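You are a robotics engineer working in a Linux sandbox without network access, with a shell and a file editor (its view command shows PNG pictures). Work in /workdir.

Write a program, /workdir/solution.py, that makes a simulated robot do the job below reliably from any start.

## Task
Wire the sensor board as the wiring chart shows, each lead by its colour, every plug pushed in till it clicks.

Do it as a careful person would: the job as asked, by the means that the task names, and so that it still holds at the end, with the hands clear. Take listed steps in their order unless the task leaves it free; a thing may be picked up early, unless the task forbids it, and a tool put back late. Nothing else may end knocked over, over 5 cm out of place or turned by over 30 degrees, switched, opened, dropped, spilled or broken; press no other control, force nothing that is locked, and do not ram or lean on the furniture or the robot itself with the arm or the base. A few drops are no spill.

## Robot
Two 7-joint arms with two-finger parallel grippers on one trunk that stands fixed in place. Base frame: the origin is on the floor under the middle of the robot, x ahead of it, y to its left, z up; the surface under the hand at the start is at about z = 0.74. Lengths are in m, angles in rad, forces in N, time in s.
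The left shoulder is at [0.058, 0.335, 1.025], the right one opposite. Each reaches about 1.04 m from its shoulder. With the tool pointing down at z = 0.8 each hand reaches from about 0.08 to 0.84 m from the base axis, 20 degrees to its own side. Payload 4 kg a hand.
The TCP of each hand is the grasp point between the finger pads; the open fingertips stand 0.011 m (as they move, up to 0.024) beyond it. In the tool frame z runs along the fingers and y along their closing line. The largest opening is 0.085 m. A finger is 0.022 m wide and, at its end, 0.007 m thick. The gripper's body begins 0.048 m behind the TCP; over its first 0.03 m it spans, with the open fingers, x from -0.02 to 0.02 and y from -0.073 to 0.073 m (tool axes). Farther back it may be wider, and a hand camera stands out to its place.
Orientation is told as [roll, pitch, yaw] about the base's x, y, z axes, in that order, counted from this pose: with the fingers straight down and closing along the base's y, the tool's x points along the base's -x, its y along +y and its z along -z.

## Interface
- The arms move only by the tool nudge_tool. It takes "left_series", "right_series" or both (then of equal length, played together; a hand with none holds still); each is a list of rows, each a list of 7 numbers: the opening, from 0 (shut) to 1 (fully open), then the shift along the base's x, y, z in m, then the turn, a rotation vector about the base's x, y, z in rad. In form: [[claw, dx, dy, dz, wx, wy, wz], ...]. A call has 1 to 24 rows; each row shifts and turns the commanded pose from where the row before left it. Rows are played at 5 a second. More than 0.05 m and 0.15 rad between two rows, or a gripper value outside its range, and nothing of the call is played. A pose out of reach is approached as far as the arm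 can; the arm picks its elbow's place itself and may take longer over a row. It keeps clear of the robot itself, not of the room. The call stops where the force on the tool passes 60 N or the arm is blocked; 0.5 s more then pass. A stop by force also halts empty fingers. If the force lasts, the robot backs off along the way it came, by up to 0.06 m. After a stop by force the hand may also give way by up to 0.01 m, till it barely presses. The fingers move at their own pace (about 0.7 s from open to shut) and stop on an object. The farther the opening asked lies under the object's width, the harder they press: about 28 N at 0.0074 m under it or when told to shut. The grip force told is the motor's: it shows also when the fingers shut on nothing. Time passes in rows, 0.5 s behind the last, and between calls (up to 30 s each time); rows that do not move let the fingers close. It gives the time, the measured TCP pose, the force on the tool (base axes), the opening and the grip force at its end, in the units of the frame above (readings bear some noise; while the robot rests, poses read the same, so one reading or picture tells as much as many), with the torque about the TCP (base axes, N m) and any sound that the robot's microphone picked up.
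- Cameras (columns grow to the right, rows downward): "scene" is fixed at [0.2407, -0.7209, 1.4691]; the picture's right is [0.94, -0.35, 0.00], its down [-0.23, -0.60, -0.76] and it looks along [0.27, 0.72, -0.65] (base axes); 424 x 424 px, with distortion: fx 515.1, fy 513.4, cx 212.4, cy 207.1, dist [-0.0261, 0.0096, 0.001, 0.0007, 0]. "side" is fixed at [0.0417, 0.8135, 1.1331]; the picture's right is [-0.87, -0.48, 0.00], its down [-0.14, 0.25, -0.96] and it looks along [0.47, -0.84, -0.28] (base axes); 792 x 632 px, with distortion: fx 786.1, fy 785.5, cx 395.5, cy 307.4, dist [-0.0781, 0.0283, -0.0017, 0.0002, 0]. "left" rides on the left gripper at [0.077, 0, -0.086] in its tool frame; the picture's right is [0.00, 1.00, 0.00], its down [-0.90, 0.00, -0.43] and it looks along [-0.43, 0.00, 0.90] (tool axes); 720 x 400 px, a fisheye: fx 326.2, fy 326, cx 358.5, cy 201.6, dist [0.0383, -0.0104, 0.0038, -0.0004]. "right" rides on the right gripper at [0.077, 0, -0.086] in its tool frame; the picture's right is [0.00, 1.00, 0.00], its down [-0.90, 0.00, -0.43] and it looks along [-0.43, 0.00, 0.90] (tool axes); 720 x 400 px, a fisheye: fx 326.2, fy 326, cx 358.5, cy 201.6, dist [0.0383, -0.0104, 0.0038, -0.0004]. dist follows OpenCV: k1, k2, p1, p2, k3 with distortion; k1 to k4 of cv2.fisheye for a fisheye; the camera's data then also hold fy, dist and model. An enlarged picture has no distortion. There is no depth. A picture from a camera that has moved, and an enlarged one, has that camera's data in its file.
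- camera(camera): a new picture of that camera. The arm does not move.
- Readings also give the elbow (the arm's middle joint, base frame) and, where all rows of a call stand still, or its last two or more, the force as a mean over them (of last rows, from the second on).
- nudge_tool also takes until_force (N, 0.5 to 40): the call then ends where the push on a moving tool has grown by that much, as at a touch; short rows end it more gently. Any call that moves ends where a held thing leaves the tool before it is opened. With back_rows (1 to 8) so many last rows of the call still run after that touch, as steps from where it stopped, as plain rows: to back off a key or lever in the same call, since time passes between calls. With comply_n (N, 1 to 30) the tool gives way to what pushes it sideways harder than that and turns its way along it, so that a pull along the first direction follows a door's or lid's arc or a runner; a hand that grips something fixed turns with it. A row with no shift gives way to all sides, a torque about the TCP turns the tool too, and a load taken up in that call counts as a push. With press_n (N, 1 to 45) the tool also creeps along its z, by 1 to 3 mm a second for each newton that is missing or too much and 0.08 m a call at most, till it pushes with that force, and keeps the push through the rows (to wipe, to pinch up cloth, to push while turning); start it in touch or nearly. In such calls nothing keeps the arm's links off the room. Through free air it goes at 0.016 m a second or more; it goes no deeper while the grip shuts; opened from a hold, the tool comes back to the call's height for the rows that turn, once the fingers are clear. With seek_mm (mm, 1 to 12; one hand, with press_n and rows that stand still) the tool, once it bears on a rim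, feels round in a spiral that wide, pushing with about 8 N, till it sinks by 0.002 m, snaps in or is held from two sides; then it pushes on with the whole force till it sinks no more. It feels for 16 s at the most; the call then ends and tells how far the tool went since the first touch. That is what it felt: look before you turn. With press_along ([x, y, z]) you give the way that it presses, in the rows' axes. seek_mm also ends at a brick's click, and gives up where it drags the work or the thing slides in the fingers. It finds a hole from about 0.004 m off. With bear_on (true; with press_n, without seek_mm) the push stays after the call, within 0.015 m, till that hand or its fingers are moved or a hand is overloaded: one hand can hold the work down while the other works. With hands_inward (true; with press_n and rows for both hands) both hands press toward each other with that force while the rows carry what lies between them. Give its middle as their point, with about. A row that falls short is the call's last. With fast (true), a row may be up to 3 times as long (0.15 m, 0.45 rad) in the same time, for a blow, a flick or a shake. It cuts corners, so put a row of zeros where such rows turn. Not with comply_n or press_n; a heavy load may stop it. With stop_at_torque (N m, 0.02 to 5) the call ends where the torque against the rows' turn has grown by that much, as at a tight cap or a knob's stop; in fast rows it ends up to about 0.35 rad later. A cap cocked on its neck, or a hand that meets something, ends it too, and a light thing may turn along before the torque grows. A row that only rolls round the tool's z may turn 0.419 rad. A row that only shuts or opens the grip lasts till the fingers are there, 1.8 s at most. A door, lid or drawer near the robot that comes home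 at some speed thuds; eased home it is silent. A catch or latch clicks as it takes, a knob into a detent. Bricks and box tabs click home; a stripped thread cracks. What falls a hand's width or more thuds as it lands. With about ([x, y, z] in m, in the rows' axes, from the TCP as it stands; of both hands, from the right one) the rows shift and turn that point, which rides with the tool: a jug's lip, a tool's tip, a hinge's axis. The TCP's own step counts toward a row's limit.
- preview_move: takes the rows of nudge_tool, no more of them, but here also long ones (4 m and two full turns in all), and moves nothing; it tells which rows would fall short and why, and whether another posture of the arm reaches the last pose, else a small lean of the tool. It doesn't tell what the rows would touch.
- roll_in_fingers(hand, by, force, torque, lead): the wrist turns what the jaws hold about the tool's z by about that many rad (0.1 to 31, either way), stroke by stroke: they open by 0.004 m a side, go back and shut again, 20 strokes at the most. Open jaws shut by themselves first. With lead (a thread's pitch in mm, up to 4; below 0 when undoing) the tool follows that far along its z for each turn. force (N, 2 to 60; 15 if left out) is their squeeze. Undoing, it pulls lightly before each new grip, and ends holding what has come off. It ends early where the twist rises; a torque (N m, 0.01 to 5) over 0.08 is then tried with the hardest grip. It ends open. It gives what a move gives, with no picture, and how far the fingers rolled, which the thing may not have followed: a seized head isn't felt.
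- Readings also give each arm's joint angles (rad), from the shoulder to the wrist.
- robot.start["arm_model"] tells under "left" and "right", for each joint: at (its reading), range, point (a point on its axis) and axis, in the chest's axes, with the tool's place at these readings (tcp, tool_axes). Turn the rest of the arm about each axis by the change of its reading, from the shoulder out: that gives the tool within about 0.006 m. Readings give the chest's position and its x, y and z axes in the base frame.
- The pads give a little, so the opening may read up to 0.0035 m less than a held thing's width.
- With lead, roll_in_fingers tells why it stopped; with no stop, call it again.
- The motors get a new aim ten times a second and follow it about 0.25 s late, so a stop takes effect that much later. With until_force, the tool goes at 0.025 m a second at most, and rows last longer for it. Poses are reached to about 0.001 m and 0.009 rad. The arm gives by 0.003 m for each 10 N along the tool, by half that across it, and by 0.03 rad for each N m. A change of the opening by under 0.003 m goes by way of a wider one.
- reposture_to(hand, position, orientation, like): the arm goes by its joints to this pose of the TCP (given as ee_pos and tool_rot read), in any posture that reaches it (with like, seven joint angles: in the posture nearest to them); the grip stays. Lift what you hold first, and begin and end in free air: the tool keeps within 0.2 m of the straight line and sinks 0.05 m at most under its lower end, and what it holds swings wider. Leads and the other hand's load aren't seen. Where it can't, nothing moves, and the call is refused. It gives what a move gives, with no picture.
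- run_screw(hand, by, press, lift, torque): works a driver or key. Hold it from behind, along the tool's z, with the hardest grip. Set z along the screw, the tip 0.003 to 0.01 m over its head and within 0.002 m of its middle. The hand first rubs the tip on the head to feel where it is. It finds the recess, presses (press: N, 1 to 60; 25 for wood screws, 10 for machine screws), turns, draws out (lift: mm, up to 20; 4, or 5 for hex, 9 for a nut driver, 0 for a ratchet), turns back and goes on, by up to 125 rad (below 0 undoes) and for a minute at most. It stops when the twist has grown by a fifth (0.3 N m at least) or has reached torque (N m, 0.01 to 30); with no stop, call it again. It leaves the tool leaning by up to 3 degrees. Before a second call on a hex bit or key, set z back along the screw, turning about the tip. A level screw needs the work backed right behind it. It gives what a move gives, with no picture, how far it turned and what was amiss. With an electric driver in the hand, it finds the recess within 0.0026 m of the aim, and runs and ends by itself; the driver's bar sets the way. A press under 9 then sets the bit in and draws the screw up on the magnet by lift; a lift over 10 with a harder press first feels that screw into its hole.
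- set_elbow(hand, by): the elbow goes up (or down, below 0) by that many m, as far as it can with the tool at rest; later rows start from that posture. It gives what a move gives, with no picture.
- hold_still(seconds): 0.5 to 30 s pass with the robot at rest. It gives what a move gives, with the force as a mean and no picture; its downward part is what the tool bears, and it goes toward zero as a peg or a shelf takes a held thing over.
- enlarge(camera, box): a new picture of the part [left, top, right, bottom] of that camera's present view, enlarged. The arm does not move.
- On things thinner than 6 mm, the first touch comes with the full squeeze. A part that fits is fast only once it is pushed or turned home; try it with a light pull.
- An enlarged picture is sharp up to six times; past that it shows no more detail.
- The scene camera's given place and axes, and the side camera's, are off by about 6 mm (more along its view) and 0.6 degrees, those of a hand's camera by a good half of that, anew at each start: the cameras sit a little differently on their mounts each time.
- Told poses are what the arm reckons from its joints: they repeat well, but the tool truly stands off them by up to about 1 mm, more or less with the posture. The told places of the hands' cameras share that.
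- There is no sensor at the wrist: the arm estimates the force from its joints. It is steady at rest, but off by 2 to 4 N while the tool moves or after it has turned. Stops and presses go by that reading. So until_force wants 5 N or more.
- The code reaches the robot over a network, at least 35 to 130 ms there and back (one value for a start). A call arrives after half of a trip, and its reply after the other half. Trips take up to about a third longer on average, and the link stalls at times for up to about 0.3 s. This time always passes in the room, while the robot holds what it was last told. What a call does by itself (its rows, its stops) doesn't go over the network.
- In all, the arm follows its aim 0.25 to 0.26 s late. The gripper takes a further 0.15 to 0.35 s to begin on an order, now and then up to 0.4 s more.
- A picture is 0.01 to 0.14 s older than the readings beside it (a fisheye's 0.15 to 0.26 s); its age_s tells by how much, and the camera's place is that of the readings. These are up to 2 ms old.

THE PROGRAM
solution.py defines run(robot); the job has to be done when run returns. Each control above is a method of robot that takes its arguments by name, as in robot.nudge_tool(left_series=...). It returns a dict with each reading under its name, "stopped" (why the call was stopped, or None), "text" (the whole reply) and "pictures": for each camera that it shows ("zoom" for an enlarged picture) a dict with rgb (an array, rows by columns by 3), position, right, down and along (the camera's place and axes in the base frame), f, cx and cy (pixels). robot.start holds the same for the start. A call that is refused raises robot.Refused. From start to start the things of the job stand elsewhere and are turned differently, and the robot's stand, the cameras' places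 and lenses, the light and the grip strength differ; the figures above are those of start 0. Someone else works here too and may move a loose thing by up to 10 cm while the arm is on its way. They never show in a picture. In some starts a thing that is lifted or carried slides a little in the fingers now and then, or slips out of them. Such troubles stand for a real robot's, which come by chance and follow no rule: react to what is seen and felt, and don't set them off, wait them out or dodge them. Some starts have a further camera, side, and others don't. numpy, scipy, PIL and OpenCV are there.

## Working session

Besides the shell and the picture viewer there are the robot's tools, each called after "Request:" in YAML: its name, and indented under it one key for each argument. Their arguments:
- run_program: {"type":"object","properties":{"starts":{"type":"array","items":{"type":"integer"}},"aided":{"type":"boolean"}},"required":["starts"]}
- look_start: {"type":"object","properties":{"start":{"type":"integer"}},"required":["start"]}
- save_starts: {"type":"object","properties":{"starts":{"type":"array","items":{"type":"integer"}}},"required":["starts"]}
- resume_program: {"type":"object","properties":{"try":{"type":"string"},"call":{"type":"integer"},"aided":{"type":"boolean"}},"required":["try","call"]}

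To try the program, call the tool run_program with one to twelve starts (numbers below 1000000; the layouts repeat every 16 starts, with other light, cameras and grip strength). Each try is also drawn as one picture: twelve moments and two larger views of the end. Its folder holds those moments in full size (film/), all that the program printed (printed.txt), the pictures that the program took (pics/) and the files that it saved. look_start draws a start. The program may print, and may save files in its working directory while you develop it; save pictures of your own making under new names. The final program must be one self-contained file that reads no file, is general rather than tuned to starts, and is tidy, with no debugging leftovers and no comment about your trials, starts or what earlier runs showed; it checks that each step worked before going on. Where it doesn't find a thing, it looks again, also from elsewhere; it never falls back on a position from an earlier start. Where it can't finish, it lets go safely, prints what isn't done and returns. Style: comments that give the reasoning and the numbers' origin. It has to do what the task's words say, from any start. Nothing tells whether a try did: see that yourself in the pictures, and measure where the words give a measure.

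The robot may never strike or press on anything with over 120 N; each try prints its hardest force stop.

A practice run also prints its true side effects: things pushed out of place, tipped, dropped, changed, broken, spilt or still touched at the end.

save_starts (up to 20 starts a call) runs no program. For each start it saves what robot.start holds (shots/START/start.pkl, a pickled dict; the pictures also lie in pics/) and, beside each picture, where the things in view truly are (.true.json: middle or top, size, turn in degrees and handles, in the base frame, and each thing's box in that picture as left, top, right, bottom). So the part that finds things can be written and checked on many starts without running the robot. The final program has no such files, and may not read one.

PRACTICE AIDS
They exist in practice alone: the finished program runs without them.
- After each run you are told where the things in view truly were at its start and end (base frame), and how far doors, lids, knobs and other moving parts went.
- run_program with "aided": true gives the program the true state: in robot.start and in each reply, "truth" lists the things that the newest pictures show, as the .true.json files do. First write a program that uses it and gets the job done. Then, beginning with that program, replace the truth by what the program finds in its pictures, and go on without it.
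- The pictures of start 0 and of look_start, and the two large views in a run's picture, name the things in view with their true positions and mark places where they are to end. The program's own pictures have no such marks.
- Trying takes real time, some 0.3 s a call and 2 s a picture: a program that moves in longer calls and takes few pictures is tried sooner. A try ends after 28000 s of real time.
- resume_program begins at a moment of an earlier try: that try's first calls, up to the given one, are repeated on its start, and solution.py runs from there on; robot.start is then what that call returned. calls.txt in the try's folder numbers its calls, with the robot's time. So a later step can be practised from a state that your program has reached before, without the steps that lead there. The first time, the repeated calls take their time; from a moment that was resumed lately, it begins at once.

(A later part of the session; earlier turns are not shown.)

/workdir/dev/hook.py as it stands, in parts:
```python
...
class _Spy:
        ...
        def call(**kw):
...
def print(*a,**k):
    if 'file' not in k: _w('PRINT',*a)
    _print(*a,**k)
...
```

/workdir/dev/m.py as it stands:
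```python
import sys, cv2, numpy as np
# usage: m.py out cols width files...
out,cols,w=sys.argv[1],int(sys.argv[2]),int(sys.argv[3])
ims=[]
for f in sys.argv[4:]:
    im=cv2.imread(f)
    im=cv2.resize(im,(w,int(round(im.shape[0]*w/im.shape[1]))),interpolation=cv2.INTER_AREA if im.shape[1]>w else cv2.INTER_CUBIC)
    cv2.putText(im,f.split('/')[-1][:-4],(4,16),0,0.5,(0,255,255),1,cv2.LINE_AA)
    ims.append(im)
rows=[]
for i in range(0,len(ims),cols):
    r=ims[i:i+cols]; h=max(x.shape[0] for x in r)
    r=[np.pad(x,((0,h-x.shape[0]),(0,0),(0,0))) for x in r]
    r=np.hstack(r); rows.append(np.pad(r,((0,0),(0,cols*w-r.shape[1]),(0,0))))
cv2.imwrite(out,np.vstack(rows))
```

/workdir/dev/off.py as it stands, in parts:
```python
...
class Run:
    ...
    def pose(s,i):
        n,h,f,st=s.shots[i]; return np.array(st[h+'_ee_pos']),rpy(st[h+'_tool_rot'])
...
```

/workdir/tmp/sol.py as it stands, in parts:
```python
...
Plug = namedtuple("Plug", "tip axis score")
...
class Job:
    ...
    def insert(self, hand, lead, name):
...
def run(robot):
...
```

View /workdir/runs/008_start0/film.png

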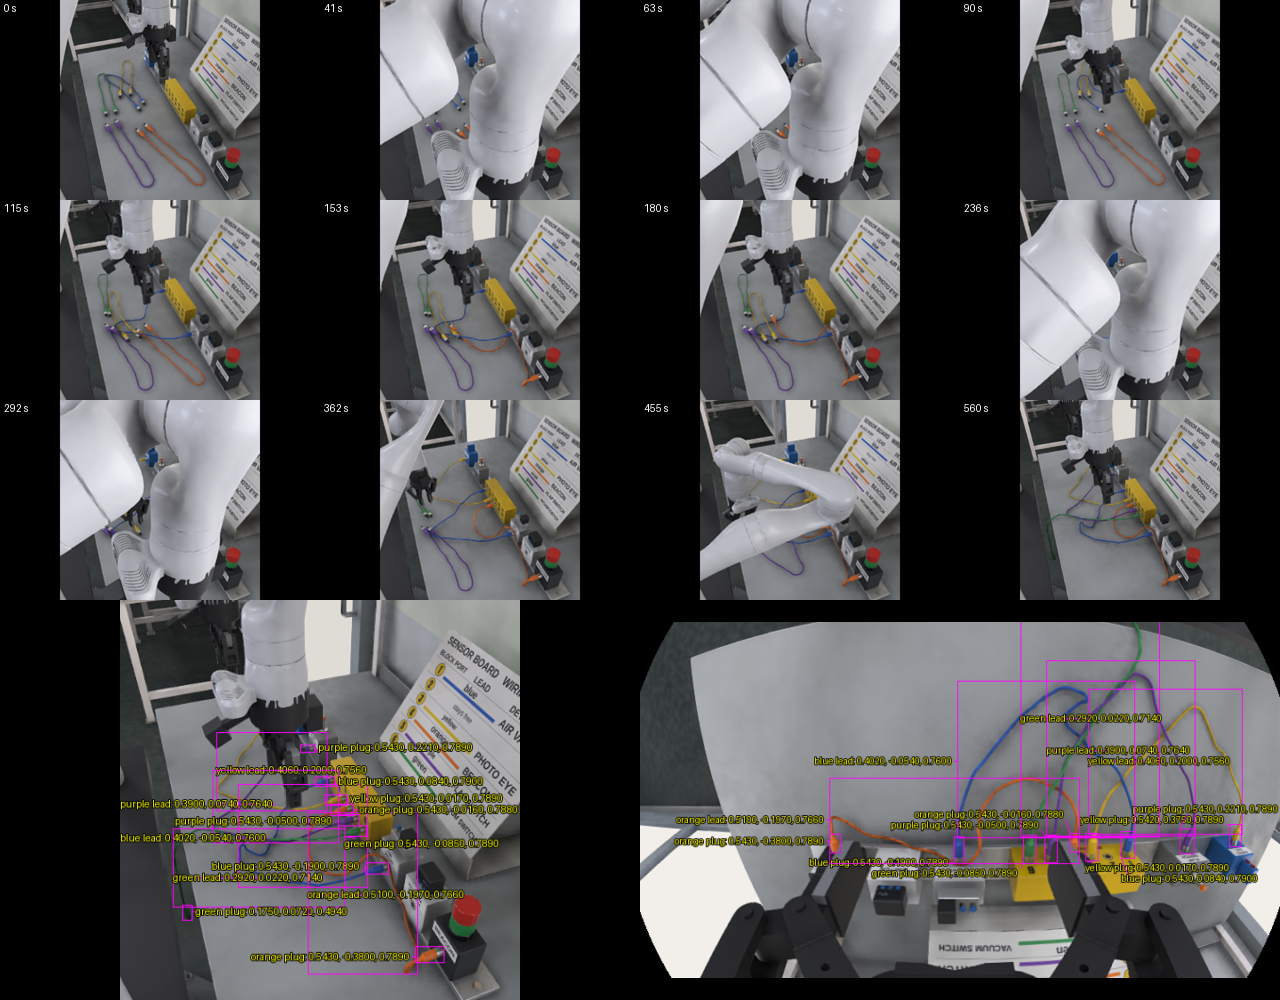

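```bash
cd /workdir; sed -n 18,105p runs/008_start0/trace.txt | cut -c1-260
```

```text
10 enlarge l
11 nudge l t41 [0.4658, 0.2883, 0.9124] [0.0, -0.42, 0.0] F [0.6, -3.0, -0.7] op 0.0853 q [-0.7, 0.4, -1.1, 2.2, -2.0, -0.6, -1.2]
12 enlarge l
   > sockets [(86.1, 0.3, 0.94), (-69.4, -0.1, 0.94)]
13 nudge l t44 [0.3211, 0.5587, 1.0998] [-0.0, -0.0, -0.0] F [2.2, 1.3, -1.5] op 0.0853 q [-1.7, 0.7, -1.8, 1.6, -2.5, -1.7, -0.1]
14 nudge r t47 [0.4664, -0.2917, 0.9124] [0.0, -0.42, -0.0] F [-1.1, -2.1, 0.4] op 0.0853 q [-0.8, 0.6, -1.3, 2.2, -1.9, -0.7, -1.3]
15 enlarge r
   > sockets [(5.9, -1.7, 0.94), (101.9, -1.8, 0.93), (-90.1, -1.7, 0.87)]
   > match_names  = [3, 0, 4, 1, 2]
PRINT Chart: the lead of hue 225 joins port 1 to the device -0.189 m left of the block.
PRINT Chart: the lead of hue 45 joins port 3 to the device +0.376 m left of the block.
PRINT Chart: the lead of hue 19 joins port 4 to the device -0.379 m left of the block.
PRINT Chart: the lead of hue 268 joins port 5 to the device +0.221 m left of the block.
PRINT Chart: the lead of hue 133 joins port 6 to the device -0.284 m left of the block.
16 nudge r t50 [0.373, -0.1912, 1.044] [-0.0, 0.0, 0.0] F [0.8, -0.8, -1.8] op 0.0853 q [-0.6, 0.6, -1.6, 1.7, -2.6, -1.5, -1.1]
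17 camera r
18 nudge l t53 [0.3728, 0.1884, 1.0436] [0.0, 0.0, 0.0] F [1.0, 2.0, 0.5] op 0.0853 q [-0.6, 0.3, -1.3, 1.7, -2.8, -1.3, -0.8]
19 camera l
   > loose_plugs [] = {lead 1: [Plug(tip [0.4492, 0.0702, 0.7475] yaw -84 pitch 0.0 sc 0.99), Plug(tip [0.4191, 0.0377, 0.7475] yaw -78 pitch 0.0 sc 0.97)], lead 3: [Plug(tip [0.4054, 0.1478, 0.7475] yaw -108 pitch 0.0 sc 0.97), Plug(tip [0.3581, 0.1517, 0.747
20 nudge r t58 [0.3199, -0.5592, 1.1001] [0.0, 0.0, 0.0] F [0.3, 0.6, -0.9] op 0.0853 q [-1.6, 0.9, -2.0, 1.6, -2.3, -1.9, -0.3]
21 preview l every row is in reach
   > feasible [left] = True
22 nudge l t62 [0.4446, 0.1086, 0.8223] [-0.0, -0.19, -1.46] F [6.3, -1.5, -0.5] op 0.0267 q [-0.3, 1.0, -1.3, 1.9, -2.1, -0.9, 0.1]
23 enlarge l
   > fit_plug  = Plug(tip [0.4482, 0.0693, 0.7485] yaw -86 pitch 1.1 sc 1.00)
24 nudge l t64 [0.446, 0.1069, 0.7923] [-0.0, -0.19, -1.51] F [5.9, -0.7, 0.7] op 0.0267 q [-0.3, 1.1, -1.2, 1.9, -2.0, -0.9, 0.1]
25 nudge l t65 [0.4462, 0.1067, 0.7672] [0.0, -0.19, -1.51] F [-0.8, -0.7, -1.1] op 0.0267 q [-0.3, 1.1, -1.2, 1.9, -1.9, -0.9, 0.0]
26 nudge l t67 [0.4463, 0.1068, 0.7674] [0.0, -0.19, -1.51] F [-0.5, -1.2, -0.6] op 0.0149 q [-0.3, 1.1, -1.2, 1.9, -1.9, -0.9, 0.0]
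27 nudge l t72 [0.4632, 0.0847, 0.8252] [0.0, -0.17, -0.01] F [-6.1, 0.2, -0.9] op 0.0149 q [0.1, 0.8, -0.8, 1.9, -2.2, -0.8, -1.4]
28 enlarge l
   > fit_plug  = Plug(tip [0.5029, 0.0842, 0.8064] yaw -1 pitch 0.4 sc 0.78)
   > measure_held [left, lead 1] = Plug(tip [-0.036, -0.0002, 0.0251] yaw -180 pitch 9.1 sc 0.78)
   > sockets [(0.9, 0.9, 0.94)]
29 nudge l t74 [0.5176, 0.0846, 0.8094] [0.0, -0.16, 0.01] F [-6.6, 1.3, -0.1] op 0.0149 q [0.1, 0.9, -0.8, 1.7, -2.2, -0.9, -1.3]
30 nudge l t76 [0.5343, 0.0854, 0.8087] [0.0, -0.14, 0.0] F [0.6, -0.8, -3.2] op 0.0149 q [0.1, 0.9, -0.8, 1.6, -2.2, -0.9, -1.2] heard: snap stopped in row 9 (left hand): the force on the tool changed by as much as was asked; the commanded pose now lies on th
31 nudge l t78 [0.5338, 0.0852, 0.8104] [-0.0, -0.16, 0.01] F [-0.1, -0.7, -1.7] op 0.0257 q [0.1, 0.9, -0.8, 1.7, -2.2, -0.9, -1.3]
32 nudge l t79 [0.506, 0.0856, 0.9299] [-0.0, -0.16, 0.01] F [0.0, -0.7, -0.6] op 0.0257 q [-0.0, 0.7, -0.9, 1.6, -2.4, -1.1, -1.1]
PRINT lead 1: clicked into port 1.
33 nudge l t81 [0.3732, 0.188, 1.0434] [0.0, 0.0, -0.01] F [0.0, -0.8, -0.9] op 0.0849 q [-0.6, 0.3, -1.3, 1.7, -2.8, -1.3, -0.8]
34 camera l
35 nudge r t84 [0.3729, -0.1911, 1.0442] [0.0, -0.0, 0.0] F [0.4, -1.3, -0.8] op 0.0853 q [-0.6, 0.5, -1.5, 1.7, -2.7, -1.4, -1.0]
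36 camera r
   > loose_plugs [] = {lead 1: [Plug(tip [0.4266, 0.0254, 0.7475] yaw -66 pitch 0.0 sc 0.99)], lead 3: [Plug(tip [0.4006, 0.1365, 0.7475] yaw -96 pitch 0.0 sc 0.96), Plug(tip [0.3549, 0.152, 0.7475] yaw -108 pitch 0.0 sc 0.95)], lead 4: [Plug(tip [0.4088, -0.0
37 nudge l t90 [0.3198, 0.5599, 1.1003] [0.0, 0.0, 0.0] F [-0.1, -0.3, -2.9] op 0.0849 q [-1.7, 0.6, -1.8, 1.6, -2.5, -1.7, -0.0]
38 preview r every row is in reach
   > feasible [right] = True
39 nudge r t93 [0.4105, 0.0598, 0.8223] [0.0, -0.19, -1.16] F [-0.4, -1.5, -2.6] op 0.0273 q [0.6, 0.9, -0.7, 1.4, -2.4, -1.2, -2.6]
40 enlarge r
   > fit_plug  = Plug(tip [0.4271, 0.0248, 0.7485] yaw -69 pitch 1.1 sc 1.00)
41 nudge r t95 [0.4142, 0.0602, 0.7919] [-0.0, -0.19, -1.19] F [0.4, -0.3, -1.9] op 0.0273 q [0.6, 1.0, -0.6, 1.4, -2.4, -1.1, -2.6]
42 nudge r t96 [0.4128, 0.0595, 0.7675] [-0.0, -0.19, -1.19] F [0.1, -0.3, -0.8] op 0.0273 q [0.6, 1.0, -0.6, 1.4, -2.4, -1.1, -2.6]
43 nudge r t98 [0.4129, 0.0596, 0.7678] [-0.0, -0.19, -1.2] F [0.5, 0.0, -1.6] op 0.0149 q [0.6, 1.0, -0.6, 1.4, -2.4, -1.1, -2.6]
44 nudge r t102 [0.4628, -0.1918, 0.8248] [-0.0, -0.17, -0.0] F [-0.9, 0.4, 1.9] op 0.0152 q [-0.3, 0.7, -1.0, 2.0, -2.1, -0.8, -1.4]
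45 enlarge r
   > fit_plug  = Plug(tip [0.5001, -0.1915, 0.8045] yaw -0 pitch -3.7 sc 0.79)
   > measure_held [right, lead 1] = Plug(tip [-0.0333, 0.0004, 0.0264] yaw 180 pitch 13.5 sc 0.79)
   > sockets [(0.4, -0.1, 0.92)]
46 nudge r t105 [0.5172, -0.1894, 0.8074] [0.0, -0.24, -0.0] F [-1.6, -1.3, 3.1] op 0.0149 q [-0.2, 0.8, -0.9, 1.9, -2.0, -0.7, -1.4]
47 nudge r t107 [0.532, -0.1902, 0.8083] [0.0, -0.22, -0.0] F [-1.7, 0.4, -2.9] op 0.0149 q [-0.2, 0.8, -0.9, 1.9, -2.0, -0.8, -1.3] heard: snap stopped in row 8 (right hand): the force on the tool changed by as much as was asked; the commanded pose now lies o
48 nudge r t109 [0.5322, -0.1901, 0.808] [0.01, -0.24, -0.0] F [0.9, 1.6, -2.4] op 0.0248 q [-0.2, 0.8, -0.9, 1.9, -2.0, -0.8, -1.3]
49 nudge r t111 [0.5004, -0.1905, 0.9263] [0.01, -0.24, -0.0] F [0.5, 0.3, -2.3] op 0.0248 q [-0.4, 0.6, -1.1, 1.9, -2.3, -1.0, -1.1]
PRINT lead 1: clicked into the device for port 1.
50 nudge r t112 [0.3731, -0.1908, 1.0438] [-0.0, 0.0, 0.0] F [1.6, 2.7, -2.1] op 0.0853 q [-0.6, 0.4, -1.5, 1.7, -2.7, -1.4, -0.9]
51 camera r
52 nudge l t116 [0.3725, 0.1889, 1.0445] [0.0, 0.0, 0.0] F [0.0, -0.2, -0.7] op 0.0849 q [-0.6, 0.4, -1.4, 1.7, -2.8, -1.3, -0.8]
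53 camera l
   > loose_plugs [] = {lead 1: [], lead 3: [Plug(tip [0.3312, -0.1114, 0.7475] yaw -72 pitch 0.0 sc 0.99), Plug(tip [0.3796, -0.1084, 0.7475] yaw -66 pitch 0.0 sc 0.92)], lead 4: [Plug(tip [0.4119, -0.0473, 0.7475] yaw 114 pitch 0.0 sc 1.00), Plug(tip [0.3724,
54 nudge l t121 [0.3201, 0.5608, 1.1002] [-0.01, 0.0, -0.0] F [-0.2, 0.0, -1.2] op 0.0853 q [-1.7, 0.7, -1.8, 1.6, -2.5, -1.7, -0.1]
55 preview r every row is in reach
   > feasible [right] = True
56 nudge r t126 [0.4275, -0.0815, 0.8209] [0.0, -0.19, 1.99] F [-0.6, 0.9, 2.1] op 0.0276 q [-0.3, 1.2, -1.5, 1.8, -2.0, -1.2, 0.5]
57 enlarge r
   > fit_plug  = Plug(tip [0.4135, -0.0427, 0.7492] yaw 112 pitch 0.3 sc 1.00)
58 nudge r t127 [0.4278, -0.0785, 0.7943] [-0.0, -0.2, 1.95] F [0.2, 2.2, 2.6] op 0.0276 q [-0.3, 1.2, -1.4, 1.9, -1.9, -1.2, 0.4]
59 nudge r t129 [0.427, -0.0774, 0.7685] [-0.0, -0.2, 1.95] F [1.0, -0.6, 0.8] op 0.0276 q [-0.2, 1.3, -1.4, 1.9, -1.9, -1.1, 0.4]
60 nudge r t130 [0.427, -0.0776, 0.7684] [-0.0, -0.2, 1.95] F [0.7, -0.4, 1.1] op 0.0149 q [-0.2, 1.3, -1.4, 1.9, -1.9, -1.1, 0.4]
61 nudge r t136 [0.4623, -0.3802, 0.825] [-0.0, -0.18, -0.0] F [1.1, -0.6, -4.1] op 0.0149 q [-0.9, 0.8, -1.2, 2.1, -1.9, -0.8, -1.0]
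62 nudge r t137 [0.4623, -0.3802, 0.8251] [-0.0, -0.18, -0.0] F [1.1, -1.0, -4.3] op 0.0149 q [-0.9, 0.8, -1.2, 2.1, -1.9, -0.8, -1.0]
63 enlarge r
   > fit_plug  = Plug(tip [0.4963, -0.3798, 0.8045] yaw 0 pitch -8.1 sc 0.79)
   > measure_held [right, lead 4] = Plug(tip [-0.0296, 0.0006, 0.0265] yaw 179 pitch 18.7 sc 0.79)
   > sockets [(0.5, -0.1, 0.82)]
64 nudge r t139 [0.5191, -0.3808, 0.805] [0.0, -0.32, -0.01] F [-0.2, -1.6, -3.9] op 0.0149 q [-0.8, 0.9, -1.1, 2.1, -1.7, -0.7, -1.2]
65 nudge r t141 [0.5274, -0.38, 0.8031] [0.0, -0.3, -0.01] F [1.0, 0.1, -4.4] op 0.0149 q [-0.8, 0.9, -1.1, 2.1, -1.7, -0.7, -1.1] stopped in row 7 (right hand): the force on the tool changed by as much as was asked; the commanded pose now lies on the row's li
66 nudge r t143 [0.4636, -0.3807, 0.8233] [0.0, -0.35, -0.01] F [1.0, 1.4, -0.4] op 0.0143 q [-0.9, 0.8, -1.1, 2.3, -1.6, -0.6, -1.3]
67 enlarge r
   > fit_plug  = Plug(tip [0.501, -0.3804, 0.8094] yaw 0 pitch 5.2 sc 0.82)
   > measure_held [right, lead 4] = Plug(tip [-0.0304, 0.0007, 0.0258] yaw 179 pitch 14.8 sc 0.82)
```

```bash
cd /workdir && cat > dev/tr.py <<'E'
import sys,re,glob
f=glob.glob(f'/workdir/runs/{sys.argv[1]}*')[0]
a,b=(int(x) for x in sys.argv[2:4]) if len(sys.argv)>3 else (0,10**6)
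full=len(sys.argv)>4; n=0
for l in open(f+'/trace.txt'):
    m=re.match(r'(\d+) ',l)
    if m: n=int(m.group(1))
    if not a<=n<=b: continue
    l=l.rstrip()
    if not full: l=re.sub(r' q \[[^\]]*\]','',l)
    l=l.replace('the force on the tool changed by as much as was asked','FORCE').replace('; the commanded pose','|').split('|')[0]
    l=l.replace('Plug(tip ','P(').replace(', ',',').replace('pitch 0.0 ','').replace(',0.7475]',']').replace('0.','.')
    if 'preview' in l and 'every row' in l or 'feasible' in l and 'True' in l: continue
    print(l[:420])
E
python3 dev/tr.py 008 67 130
```

```text
67 enlarge r
   > fit_plug  = P([.501,-.3804,.8094] yaw 0 pitch 5.2 sc .82)
   > measure_held [right,lead 4] = P([-.0304,.0007,.0258] yaw 179 pitch 14.8 sc .82)
   > sockets []
68 nudge r t145 [.5194,-.3798,.8071] [.0,-.26,-.02] F [-.2,-.1,.2] op .0143
69 nudge r t148 [.5326,-.38,.8076] [.0,-.25,-.01] F [-.5,.4,-.1] op .0143 heard: snap stopped in row 8 (right hand): FORCE
70 nudge r t149 [.5331,-.3812,.8075] [-.0,-.26,-.02] F [-.1,1.6,.2] op .0257
71 nudge r t151 [.4991,-.3804,.9257] [-.0,-.26,-.02] F [1.4,2.1,-2.4] op .0257
PRINT lead 4: clicked into the device for port 4.
72 nudge r t153 [.3731,-.1908,1.0434] [.0,-.0,.0] F [2.5,.0,-1.4] op .0853
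73 camera r
74 nudge l t156 [.3729,.1888,1.0445] [.0,.0,.0] F [-.9,-.3,-1.1] op .0849
75 camera l
   > loose_plugs [] = {lead 1: [],lead 3: [P([.3277,-.1136] yaw -72 sc .99),P([.3733,-.1165] yaw -72 sc .90)],lead 4: [P([.3555,-.0267] yaw 108 sc 1.00)],lead 5: [P([.2741,-.0155] yaw 114 sc .99),P([.2569,.0078] yaw 102 sc .98)],lead 6: [P([.2864,.0499] yaw -96 sc .89),P([.2752,.0591] yaw -90 sc .87)]}
76 nudge l t162 [.3203,.56,1.1004] [-.0,-.0,-.0] F [-.3,.2,-1.4] op .0849
78 nudge r t166 [.367,-.0615,.8234] [-.0,-.19,1.88] F [-.7,.4,3.0] op .0273
79 enlarge r
   > fit_plug  = P([.3569,-.0248,.7496] yaw 107 pitch -.5 sc .96)
80 nudge r t168 [.3686,-.0608,.7944] [.0,-.19,1.87] F [-.1,.5,4.3] op .0273
81 nudge r t170 [.3667,-.0593,.7724] [.0,-.2,1.88] F [-.8,.5,8.1] op .0279
82 nudge r t171 [.3681,-.0588,.7743] [-.0,-.2,1.88] F [.1,1.9,9.7] op .0127
83 nudge r t174 [.3939,-.0486,.8545] [.01,-.19,1.28] F [1.1,1.0,-1.5] op .0 stopped in row 11 (right hand): the held thing left the tool
PRINT Setback: the right hand was stopped: stopped in row 11 (right hand): the held thing left the tool
84 nudge r t175 [.3942,-.0489,.854] [.01,-.19,1.28] F [1.3,.7,-1.2] op .0248
85 nudge r t177 [.3714,-.0587,.9736] [.0,-.19,1.28] F [2.0,.1,-.5] op .0248
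86 nudge r t180 [.3728,-.1897,1.0438] [.0,.0,.0] F [.7,1.4,-5.3] op .0849
87 camera r
88 nudge l t184 [.3727,.1901,1.044] [-.0,.0,-.0] F [.2,-.3,-.6] op .0849
89 camera l
   > loose_plugs [] = {lead 1: [],lead 3: [P([.3592,-.126] yaw -84 sc .98),P([.3221,-.1212] yaw -78 sc .95)],lead 4: [P([.3763,.0241] yaw 96 sc .98)],lead 5: [P([.2657,-.0128] yaw 114 sc .96),P([.255,.0058] yaw 102 sc .93)],lead 6: [P([.2856,.0505] yaw -96 sc .88),P([.2752,.0587] yaw -90 sc .88)]}
90 nudge l t189 [.319,.5602,1.0994] [-.0,-.0,-.0] F [.8,-1.3,-.3] op .0849
92 nudge r t193 [.3802,-.0146,.8216] [-.0,-.18,1.67] F [1.0,1.1,1.2] op .0273
93 enlarge r
   > fit_plug  = P([.375,.0274,.7558] yaw 96 pitch 5.4 sc 1.00)
94 nudge r t194 [.3784,-.0096,.7968] [.0,-.2,1.67] F [1.0,-.8,.1] op .0273
95 nudge r t196 [.3789,-.0104,.7721] [.0,-.19,1.66] F [-.3,1.0,.8] op .0273
96 nudge r t198 [.3792,-.0101,.7733] [.0,-.2,1.66] F [-.1,1.3,.4] op .0149
97 nudge r t203 [.4648,-.0198,.8243] [.0,-.1,-.0] F [.4,3.0,-5.2] op .0149
98 enlarge r
   > fit_plug  = P([.4989,-.0186,.8028] yaw 1 pitch -5.5 sc .74)
   > measure_held [right,lead 4] = P([-.0318,.0013,.0249] yaw 178 pitch 11.3 sc .74)
   > sockets [(1.1,.1,.94)]
99 nudge r t205 [.5202,-.0169,.8085] [-.0,-.2,-.03] F [-.3,.8,-3.6] op .0149
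100 nudge r t207 [.5329,-.0166,.8095] [-.0,-.19,-.02] F [-.5,-.2,1.3] op .0143 heard: snap stopped in row 8 (right hand): FORCE
101 nudge r t209 [.5333,-.0177,.8082] [.0,-.2,-.03] F [1.1,-.3,-.3] op .0257
102 nudge r t210 [.5033,-.0172,.9279] [.0,-.2,-.03] F [.3,-.2,-1.6] op .0257
PRINT lead 4: clicked into port 4.
103 nudge r t212 [.3723,-.1905,1.0432] [-.0,.0,-.01] F [1.7,.8,-1.2] op .0853
104 camera r
105 nudge l t216 [.3727,.1893,1.0437] [.0,.0,-.0] F [-.6,-.6,-.6] op .0849
106 camera l
   > loose_plugs [] = {lead 1: [],lead 3: [P([.3588,-.126] yaw -84 sc 1.00),P([.3227,-.1181] yaw -78 sc 1.00)],lead 4: [],lead 5: [P([.2703,-.0173] yaw 114 sc .97),P([.2544,.0044] yaw 102 sc .93)],lead 6: [P([.2866,.0496] yaw -96 sc .90),P([.2752,.0588] yaw -90 sc .88)]}
107 nudge r t222 [.3215,-.5595,1.0996] [.0,.0,.0] F [.7,.3,-.5] op .0853
109 nudge l t225 [.3548,-.088,.8219] [.0,-.19,-1.47] F [5.2,-3.0,-.9] op .0267
110 enlarge l
   > fit_plug  = P([.3575,-.1238,.7533] yaw -85 pitch -.4 sc 1.00)
111 nudge l t227 [.3539,-.086,.7981] [.0,-.18,-1.48] F [4.7,-3.2,-.1] op .0267
112 nudge l t228 [.354,-.0863,.7732] [.0,-.18,-1.48] F [-.1,-1.0,-1.1] op .0267
113 nudge l t230 [.3541,-.0862,.7733] [.0,-.18,-1.48] F [.0,-1.2,-.6] op .0149
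114 nudge l t236 [.4645,.3743,.8247] [.0,-.2,.0] F [-3.1,2.0,.1] op .0149
115 nudge l t236 [.4645,.3743,.8249] [.0,-.2,.0] F [-3.2,1.2,.5] op .0149
116 enlarge l
   > fit_plug  = P([.5013,.374,.8046] yaw -1 pitch -6.4 sc .80)
   > measure_held [left,lead 3] = P([-.0321,-.0004,.0271] yaw -179 pitch 17.6 sc .80)
   > sockets [(.5,-.0,.94)]
117 nudge l t239 [.5175,.3753,.8056] [.0,-.31,.01] F [-5.9,.0,.0] op .0149
118 nudge l t241 [.5258,.3754,.8028] [.0,-.28,.01] F [3.1,.9,-3.4] op .0143 stopped in row 7 (left hand): FORCE
119 nudge l t243 [.4623,.3755,.8212] [.0,-.31,.02] F [2.7,1.2,-2.7] op .0143
120 enlarge l
   > fit_plug  = P([.5013,.3761,.8088] yaw 1 pitch 7.9 sc .75)
   > measure_held [left,lead 3] = P([-.0332,-.0,.0239] yaw -180 pitch 1.1 sc .75)
   > sockets []
121 nudge l t245 [.5195,.3744,.8077] [-.0,-.18,-.0] F [1.6,1.4,-1.9] op .0143
122 nudge l t247 [.532,.3753,.8072] [-.0,-.16,.0] F [1.6,.6,.8] op .0143 heard: snap stopped in row 8 (left hand): FORCE
123 nudge l t249 [.5305,.3748,.8083] [-.0,-.18,.0] F [.2,.1,.4] op .0257
124 nudge l t251 [.5015,.3746,.9272] [.0,-.18,.0] F [-.3,-1.0,.4] op .0257
PRINT lead 3: clicked into the device for port 3.
125 nudge l t253 [.3727,.1892,1.0439] [-.01,.0,.0] F [1.0,.8,-.8] op .0853
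126 camera l
127 nudge r t257 [.3717,-.1922,1.0442] [.0,.0,.0] F [1.9,-1.0,-1.3] op .0853
128 camera r
   > loose_plugs [] = {lead 1: [],lead 3: [P([.3229,-.1194] yaw -78 sc 1.00)],lead 4: [],lead 5: [P([.2695,-.0166] yaw 114 sc .99),P([.2533,.0051] yaw 102 sc .94)],lead 6: [P([.2923,.0466] yaw -72 sc .90),P([.2712,.0531] yaw -78 sc .81)]}
129 nudge r t262 [.3204,-.5603,1.1002] [.0,-.0,-.0] F [1.3,1.8,-1.6] op .0853
```

```bash
cd /workdir && cat > dev/pics.py <<'E'
# pics.py run call... : montage of the pictures taken at these trace call numbers
import sys; sys.path.insert(0,'/workdir/dev')
from off import *
import subprocess
r=Run(sys.argv[1]); cols,w=sys.argv[2:4]
# trace numbers count refused calls too; log does not
nums=[int(l.split()[0]) for l in open(r.f+'/trace.txt') if l[0].isdigit() and l.split()[0].isdigit() and 'REFUSED' not in l]
m={nums[n-1]:f for n,h,f,_ in r.shots}
fs=[m[int(a)] for a in sys.argv[4:]]
print([f[-12:] for f in fs])
subprocess.run(['python3','/workdir/dev/m.py','/workdir/tmp/m.png',cols,w]+fs)
E
python3 dev/pics.py 008 3 560 63 67 79 116 120 93; python3 dev/tr.py 008 130 290 | grep -v -E "nudge . t[0-9]+ \[.3[0-9]+,-?.(19|18|56|55)" | grep -v camera | cut -c1-230
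```

```text
['081_zoom.png', '086_zoom.png', '100_zoom.png', '143_zoom.png', '147_zoom.png', '117_zoom.png']
131 nudge l t266 [.3159,-.0819,.8225] [.0,-.19,-1.37] F [4.1,-2.5,-.4] op .0273
132 enlarge l
   > fit_plug  = P([.3219,-.1149,.75] yaw -79 pitch -1.3 sc 1.00)
133 nudge l t267 [.3154,-.0787,.7958] [.0,-.19,-1.38] F [5.7,-1.5,-.7] op .0273
134 nudge l t269 [.3141,-.0767,.7706] [.0,-.19,-1.38] F [.9,.8,3.2] op .0273
135 nudge l t270 [.314,-.0767,.7708] [.0,-.19,-1.38] F [-1.0,.3,1.2] op .0149
136 nudge l t274 [.3874,-.0265,.8545] [.0,-.2,-.63] F [-3.1,.9,.4] op .0 heard: thud stopped in row 12 (left hand): the held thing left the tool
PRINT Setback: the left hand was stopped: stopped in row 12 (left hand): the held thing left the tool
137 nudge l t275 [.3873,-.0268,.8546] [.0,-.2,-.63] F [-2.3,.5,.4] op .0248
138 nudge l t277 [.3588,-.0209,.9739] [.0,-.2,-.63] F [-2.6,.3,.3] op .0248
   > loose_plugs [] = {lead 1: [],lead 3: [P([.3827,-.0955] yaw -78 sc .99)],lead 4: [],lead 5: [P([.2475,.0024] yaw 108 sc .99),P([.2673,-.0157] yaw 120 sc .74)],lead 6: [P([.2756,.0496] yaw -78 sc .87),P([.2973,.0424] yaw -72 sc
145 nudge l t291 [.3749,-.0588,.8221] [-.0,-.19,-1.36] F [-.3,-1.2,1.0] op .0273
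146 enlarge l
   > fit_plug  = P([.3818,-.0935,.7497] yaw -80 pitch .6 sc 1.00)
147 nudge l t292 [.3749,-.056,.7943] [.0,-.19,-1.39] F [.3,-.5,3.0] op .0273
148 nudge l t294 [.3749,-.0562,.7682] [.0,-.19,-1.39] F [.2,.7,-.5] op .0273
149 nudge l t296 [.3747,-.0561,.7695] [.0,-.19,-1.39] F [-.8,-1.1,-3.0] op .0149
150 nudge l t300 [.4633,.0156,.8244] [-.0,-.18,.0] F [-5.5,1.0,-1.8] op .0149
151 enlarge l
   > fit_plug  = P([.5003,.0148,.8042] yaw -1 pitch -4.9 sc .80)
   > measure_held [left,lead 3] = P([-.0328,-.0008,.0266] yaw -179 pitch 15.3 sc .80)
   > sockets [(1.2,1.1,.92)]
152 nudge l t303 [.517,.0168,.8083] [-.0,-.26,.02] F [-4.2,-1.2,-1.1] op .0149
153 nudge l t305 [.527,.017,.8063] [.0,-.25,.01] F [-.4,.2,-3.1] op .0149 stopped in row 8 (left hand): FORCE
154 nudge l t307 [.4617,.018,.8252] [-.0,-.28,.02] F [.0,1.7,-1.3] op .0149
155 enlarge l
   > fit_plug  = P([.5005,.0178,.8086] yaw 0 pitch 2.2 sc .79)
   > measure_held [left,lead 3] = P([-.0327,-.0008,.0267] yaw -179 pitch 13.9 sc .79)
   > sockets []
156 nudge l t309 [.5181,.0155,.8082] [.0,-.24,.01] F [-2.4,3.1,.0] op .0149
157 nudge l t312 [.5297,.0167,.8059] [.0,-.23,.01] F [2.8,-2.6,-2.9] op .0149 stopped in row 8 (left hand): FORCE
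158 nudge l t314 [.463,.0154,.8252] [-.01,-.26,.02] F [2.9,-.3,-1.7] op .0143
159 enlarge l
   > fit_plug  = P([.5016,.0153,.8087] yaw 0 pitch 4.4 sc .83)
   > measure_held [left,lead 3] = P([-.0331,-.0006,.0259] yaw -179 pitch 1.4 sc .83)
   > sockets [(1.5,1.1,.95)]
160 nudge l t316 [.5181,.0171,.8108] [-.0,-.18,.01] F [1.2,-.1,-.8] op .0143
161 nudge l t319 [.5336,.0171,.811] [.0,-.17,.01] F [-1.1,.3,.0] op .0143 heard: snap stopped in row 9 (left hand): FORCE
162 nudge l t320 [.5334,.0168,.811] [-.0,-.18,.01] F [.3,-.2,.6] op .0257
163 nudge l t323 [.5041,.0172,.9284] [-.0,-.18,.01] F [.3,.5,1.0] op .0257
PRINT lead 3: clicked into port 3.
   > loose_plugs [] = {lead 1: [],lead 3: [],lead 4: [],lead 5: [P([.2485,.0018] yaw 108 sc .99),P([.2673,-.0143] yaw 120 sc .77)],lead 6: [P([.2963,.0428] yaw -72 sc .86),P([.2756,.049] yaw -78 sc .85)]}
170 nudge r t339 [.2843,.0793,.8221] [-.0,-.19,-1.25] F [2.4,.4,-3.5] op .0273
171 enlarge r
   > fit_plug  = P([.2966,.0455,.7484] yaw -71 pitch 1.6 sc .93)
172 nudge r t341 [.2839,.0813,.7916] [.0,-.19,-1.24] F [2.1,-.4,-3.2] op .0273
173 nudge r t342 [.2846,.0811,.7799] [.0,-.19,-1.24] F [-.2,.3,.7] op .0276 stopped in row 5 (right hand): FORCE
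PRINT Setback: the fingers met something beside the plug of lead 6.
174 nudge r t344 [.2847,.0811,.7803] [.0,-.19,-1.24] F [.1,.2,1.7] op .0257
175 nudge r t346 [.2612,.0904,.8992] [.0,-.19,-1.24] F [-.7,.0,-2.1] op .0257
   > loose_plugs [] = {lead 1: [],lead 3: [],lead 4: [],lead 5: [P([.2479,.0013] yaw 108 sc .99),P([.2673,-.0147] yaw 120 sc .76)],lead 6: [P([.2973,.0424] yaw -72 sc .86),P([.2762,.0506] yaw -78 sc .84)]}
182 nudge r t362 [.2862,.0783,.8228] [-.0,-.18,-1.25] F [-.9,2.5,-1.2] op .0273
183 enlarge r
   > fit_plug  = P([.2954,.0445,.7481] yaw -74 pitch 2.4 sc .92)
184 nudge r t364 [.2852,.0806,.7915] [-.0,-.19,-1.29] F [-1.4,.7,.1] op .0273
185 nudge r t366 [.2854,.0805,.7799] [-.0,-.19,-1.29] F [1.2,.0,2.3] op .0273 stopped in row 6 (right hand): FORCE
PRINT Setback: the fingers met something beside the plug of lead 6.
186 nudge r t368 [.2855,.0804,.78] [.0,-.19,-1.29] F [1.8,-1.1,1.8] op .0257
187 nudge r t369 [.2616,.0893,.8987] [.0,-.19,-1.29] F [1.2,2.2,-1.3] op .0257
   > loose_plugs [] = {lead 1: [],lead 3: [],lead 4: [],lead 5: [P([.2471,.0017] yaw 108 sc .99),P([.2663,-.0145] yaw 120 sc .77)],lead 6: [P([.2905,.0468] yaw -78 sc .90),P([.2769,.0506] yaw -78 sc .87)]}
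194 nudge r t387 [.2851,-.0463,.8232] [-.0,-.19,2.1] F [-1.6,.4,8.4] op .0273
195 enlarge r
   > fit_plug  = P([.269,-.01,.7483] yaw 118 pitch .5 sc .86)
196 nudge r t389 [.287,-.0442,.7921] [-.01,-.19,2.06] F [-1.1,-.4,8.7] op .0273
197 nudge r t390 [.2879,-.0426,.7709] [-.01,-.19,2.06] F [1.2,-.3,8.0] op .0276
198 nudge r t393 [.288,-.0415,.7715] [-.01,-.19,2.06] F [2.6,.6,7.7] op .0155
199 nudge r t398 [.4643,-.055,.8245] [.0,-.18,-.0] F [.6,1.0,-4.7] op .004
200 nudge r t399 [.4643,-.0553,.8249] [.0,-.18,-.0] F [1.3,1.3,-5.0] op .004
201 enlarge r
PRINT Setback: the plug of lead 5 is not in the fingers.
202 nudge r t401 [.4207,-.0553,.7748] [.0,-.19,-.0] F [1.3,.7,-4.0] op .004
203 nudge r t402 [.4207,-.0557,.7745] [.0,-.19,-.0] F [1.7,.4,-4.9] op .0248
204 nudge r t404 [.3912,-.0559,.8946] [.0,-.19,-.0] F [1.9,1.0,-5.6] op .0248
   > loose_plugs [] = {lead 1: [],lead 3: [],lead 4: [],lead 5: [P([.2463,.0018] yaw 108 sc .99),P([.2703,-.004] yaw 120 sc .98)],lead 6: [P([.2895,.0464] yaw -78 sc .88),P([.2728,.054] yaw -78 sc .83)]}
211 nudge r t420 [.2892,-.0375,.8226] [.0,-.19,2.09] F [1.7,1.2,-.8] op .0267
212 enlarge r
   > fit_plug  = P([.2685,-.0032,.7484] yaw 123 pitch .5 sc 1.00)
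213 nudge r t422 [.2889,-.0346,.7925] [.0,-.19,2.13] F [.0,.6,-.1] op .0267
214 nudge r t423 [.2896,-.0351,.7681] [.0,-.19,2.13] F [.2,-.7,.4] op .0267
215 nudge r t425 [.2893,-.0351,.7678] [.0,-.19,2.13] F [-.1,-.8,.6] op .0149
216 nudge r t430 [.4627,-.053,.8241] [.0,-.18,.0] F [1.8,-1.6,-4.6] op .0143
217 nudge r t431 [.4627,-.0532,.8246] [.0,-.18,.0] F [1.8,-1.6,-4.8] op .0143
218 enlarge r
   > fit_plug  = P([.5006,-.0524,.8045] yaw 1 pitch -1.2 sc .74)
   > measure_held [right,lead 5] = P([-.0337,.0006,.0265] yaw 179 pitch 11.4 sc .74)
   > sockets [(1.6,-.0,.95)]
219 nudge r t434 [.5179,-.0514,.8089] [.0,-.2,-.01] F [.0,-.7,-5.6] op .0143
220 nudge r t436 [.5323,-.0505,.8099] [-.0,-.19,-.01] F [-2.0,.8,1.4] op .0143 heard: snap stopped in row 9 (right hand): FORCE
221 nudge r t438 [.5331,-.0509,.8098] [.0,-.2,-.01] F [1.8,1.1,.6] op .0257
222 nudge r t440 [.5028,-.051,.9286] [.0,-.2,-.01] F [1.3,-.4,-.7] op .0257
PRINT lead 5: clicked into port 5.
   > loose_plugs [] = {lead 1: [],lead 3: [],lead 4: [],lead 5: [P([.2466,.0089] yaw 102 sc .97)],lead 6: [P([.2905,.0469] yaw -78 sc .89),P([.2728,.0555] yaw -78 sc .82)]}
229 nudge r t455 [.255,-.0289,.8218] [.0,-.19,1.78] F [1.0,-.1,4.2] op .0267
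230 enlarge r
   > fit_plug  = P([.2437,.0103,.7484] yaw 106 pitch .6 sc 1.00)
231 nudge r t456 [.2542,-.0259,.7925] [.0,-.18,1.84] F [.7,-1.0,5.9] op .0267
232 nudge r t458 [.2535,-.0253,.7675] [.0,-.18,1.84] F [.3,1.4,.1] op .0267
233 nudge r t460 [.2537,-.0255,.7674] [.0,-.18,1.84] F [.3,1.6,.0] op .0152
234 nudge r t465 [.4638,.217,.8241] [.1,-.18,-.02] F [1.0,.2,-3.9] op .0152
235 nudge r t466 [.4638,.2171,.8244] [.1,-.18,-.02] F [1.1,.2,-4.0] op .0152
236 enlarge r
   > fit_plug  = P([.5008,.2196,.805] yaw 1 pitch -1.0 sc .72)
   > measure_held [right,lead 5] = P([-.033,.0006,.0257] yaw 179 pitch 11.2 sc .72)
   > sockets [(.7,-.4,.9)]
237 nudge r t468 [.5185,.2184,.8079] [.1,-.2,-.04] F [-.2,.9,-3.3] op .0152
238 nudge r t471 [.5333,.219,.8094] [.1,-.19,-.04] F [-1.8,-.7,.4] op .0149 heard: snap stopped in row 9 (right hand): FORCE
239 nudge r t472 [.5345,.2183,.8083] [.11,-.19,-.04] F [.5,.0,-.7] op .0248
240 nudge r t474 [.505,.2134,.928] [.11,-.19,-.04] F [2.1,.7,-2.3] op .0248
PRINT lead 5: clicked into the device for port 5.
   > loose_plugs [] = {lead 1: [],lead 3: [],lead 4: [],lead 5: [],lead 6: [P([.2766,.0494] yaw -78 sc .86),P([.2905,.0479] yaw -78 sc .73)]}
247 nudge r t490 [.2835,.0848,.8224] [-.01,-.18,-1.36] F [2.0,.2,-6.1] op .0273
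248 enlarge r
   > fit_plug  = P([.2958,.0456,.7496] yaw -75 pitch 1.2 sc .80)
249 nudge r t492 [.2857,.0824,.7926] [-.0,-.19,-1.31] F [2.4,-.6,-3.6] op .0273
250 nudge r t494 [.2866,.0818,.78] [-.0,-.19,-1.31] F [-1.0,-.9,1.5] op .0273 stopped in row 5 (right hand): FORCE
PRINT Setback: the fingers met something beside the plug of lead 6.
251 nudge r t495 [.2865,.082,.7802] [.0,-.2,-1.31] F [-.6,-.4,1.0] op .0251
252 nudge r t497 [.2629,.0907,.8993] [.0,-.19,-1.31] F [.6,1.5,-2.5] op .0251
   > loose_plugs [] = {lead 1: [],lead 3: [],lead 4: [],lead 5: [],lead 6: [P([.2954,.0412] yaw -78 sc .82),P([.2717,.0538] yaw -78 sc .68)]}
259 nudge r t514 [.2874,.0786,.8213] [.0,-.19,-1.36] F [.5,1.0,-1.7] op .0276
260 enlarge r
   > fit_plug  = P([.2958,.0445,.7462] yaw -76 pitch -.9 sc .91)
261 nudge r t515 [.2868,.0815,.7908] [.0,-.18,-1.33] F [-.5,.9,-1.4] op .0276
262 nudge r t517 [.2875,.0816,.7724] [.0,-.18,-1.33] F [.4,-.6,2.7] op .0273 stopped in row 5 (right hand): FORCE
PRINT Setback: the fingers met something beside the plug of lead 6.
263 nudge r t519 [.2871,.0814,.7721] [-.0,-.18,-1.33] F [.9,-1.3,2.0] op .0248
264 nudge r t521 [.2648,.0898,.8902] [.0,-.18,-1.33] F [.0,-1.7,-.5] op .0248
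   > loose_plugs [] = {lead 1: [],lead 3: [],lead 4: [],lead 5: [],lead 6: [P([.2614,.048] yaw -84 sc .94),P([.2997,.0467] yaw -72 sc .83)]}
271 nudge r t537 [.2872,.0826,.8217] [-.0,-.19,-1.25] F [-.2,-.6,.6] op .0273
272 enlarge r
   > fit_plug  = P([.3001,.046,.7474] yaw -74 pitch .6 sc 1.00)
273 nudge r t539 [.2901,.0824,.7913] [.0,-.19,-1.29] F [.1,-.6,.9] op .0273
274 nudge r t540 [.2896,.0827,.7694] [.0,-.19,-1.29] F [.8,-1.9,3.6] op .0273
275 nudge r t542 [.2886,.0831,.7699] [.0,-.19,-1.28] F [-.2,-1.1,4.1] op .0152
276 nudge r t546 [.4626,-.0879,.8251] [.0,-.18,-.0] F [-1.9,.0,2.8] op .0149
277 enlarge r
   > fit_plug  = P([.5017,-.0883,.8013] yaw -1 pitch -1.7 sc .70)
   > measure_held [right,lead 6] = P([-.0343,-.0003,.0305] yaw -179 pitch 12.0 sc .70)
   > sockets [(1.7,-.1,.93)]
278 nudge r t549 [.5168,-.0851,.8122] [-.0,-.21,.0] F [-2.7,.1,2.5] op .0149
279 nudge r t551 [.5338,-.0851,.8113] [-.0,-.19,.01] F [-.5,1.2,-1.5] op .0149 heard: snap stopped in row 9 (right hand): FORCE
280 nudge r t553 [.534,-.0849,.8128] [-.0,-.21,.01] F [1.4,1.0,.3] op .0257
281 nudge r t554 [.5038,-.0852,.9316] [-.0,-.21,.01] F [2.2,.6,-1.1] op .0257
PRINT lead 6: clicked into port 6.
PRINT Not done: the device for port 6
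```

View /workdir/tmp/m.png

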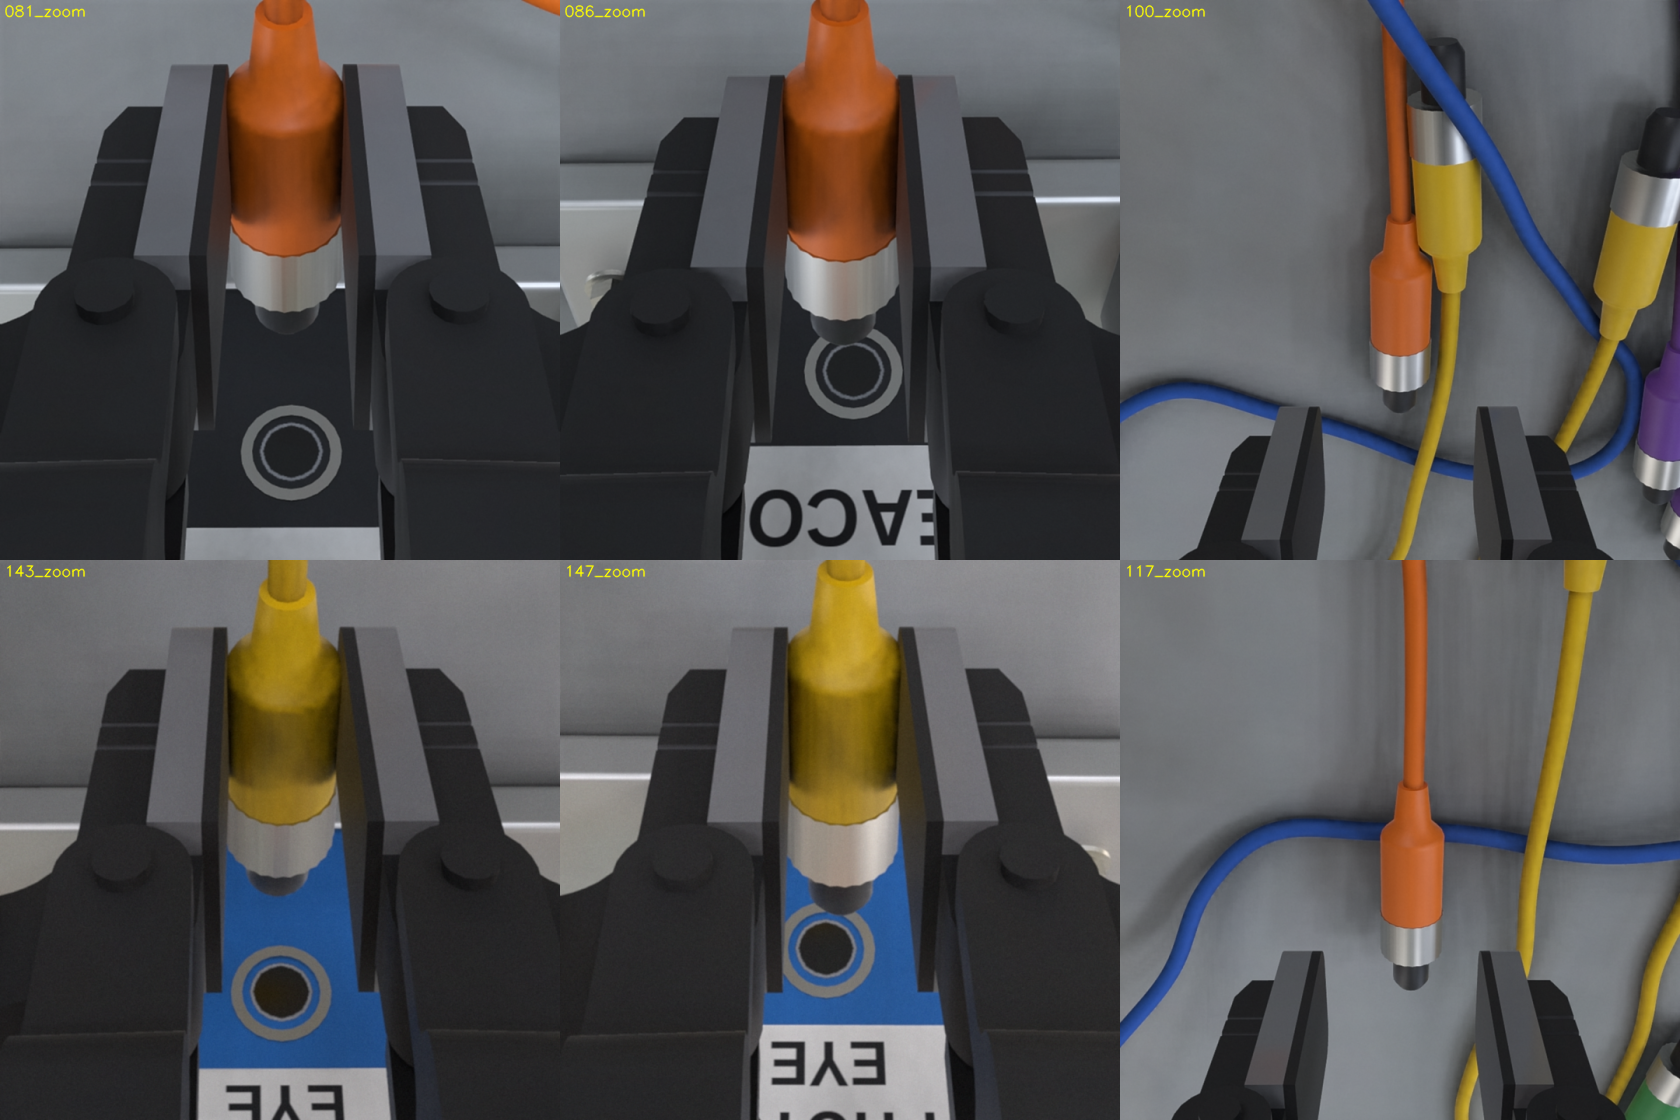

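```bash
cd /workdir && cat > tmp/t3.py <<'E'
import sys; sys.path.insert(0,'/workdir/dev')
from off import *
r=Run('008')
first=True
for i,(n,h,f,st) in enumerate(r.shots):
    rep=r.log[n][2]
    if r.log[n][0]=='enlarge' and r.log[n][1]['box'][2]-r.log[n][1]['box'][0]==150:
        tcp,rot=r.pose(i)
        T=[t for t in rep.get('truth',[]) if 'plug' in t['name']]
        if not T: print(n,'none'); continue
        t=min(T,key=lambda t:np.linalg.norm(np.array(t['centre'])-tcp))
        if first: print(t); first=False
        print(n,f[-12:],t['name'],((np.array(t['centre'])-tcp)@rot).round(4),t['yaw'],t['tilt'],t.get('size'),np.round(st[h+'_tool_rot'],2))
E
python3 tmp/t3.py
```

```text
{'name': 'blue plug', 'centre': [0.474, 0.084, 0.806], 'size': [0.015, 0.015, 0.055], 'yaw': -24.0, 'tilt': 89, 'foot_top_z': [0.798, 0.814]}
28 037_zoom.png blue plug [-0.0075 -0.0006  0.0207] -24.0 89 [0.015, 0.015, 0.055] [ 0.   -0.17 -0.01]
45 059_zoom.png blue plug [-0.0067  0.0009  0.0212] -30.0 88 [0.015, 0.015, 0.055] [-0.   -0.17 -0.  ]
63 081_zoom.png orange plug [-0.0066  0.0003  0.0227] 106.0 89 [0.015, 0.015, 0.055] [-0.   -0.18 -0.  ]
67 086_zoom.png orange plug [-0.0063  0.0008  0.0218] 50.0 101 [0.015, 0.015, 0.055] [ 0.   -0.35 -0.01]
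98 122_zoom.png orange plug [-0.0059  0.0008  0.023 ] 85.0 89 [0.015, 0.015, 0.055] [ 0.  -0.1 -0. ]
116 143_zoom.png yellow plug [-0.0092 -0.0003  0.0231] -81.0 89 [0.015, 0.015, 0.055] [ 0.  -0.2  0. ]
120 147_zoom.png yellow plug [-0.0071 -0.0008  0.0225] -134.0 103 [0.015, 0.015, 0.055] [ 0.   -0.31  0.02]
151 182_zoom.png yellow plug [-0.0086 -0.0005  0.0233] -67.0 90 [0.015, 0.015, 0.055] [-0.   -0.18  0.  ]
155 186_zoom.png yellow plug [-0.0069 -0.0002  0.0241] -123.0 96 [0.015, 0.015, 0.055] [-0.   -0.28  0.02]
159 191_zoom.png yellow plug [-0.0062 -0.0005  0.0236] -116.0 96 [0.015, 0.015, 0.055] [-0.01 -0.26  0.02]
201 237_zoom.png orange plug [-0.0707  0.0395  0.0503] 106.0 94 [0.015, 0.015, 0.055] [ 0.   -0.18 -0.  ]
218 256_zoom.png purple plug [-0.0075  0.0002  0.0223] 84.0 92 [0.015, 0.015, 0.055] [ 0.   -0.18  0.  ]
236 275_zoom.png purple plug [-0.0055 -0.0001  0.0218] 91.0 90 [0.015, 0.015, 0.055] [ 0.1  -0.18 -0.02]
277 319_zoom.png green plug [-0.0063 -0.0001  0.0236] -57.0 86 [0.015, 0.015, 0.055] [ 0.   -0.18 -0.  ]
```

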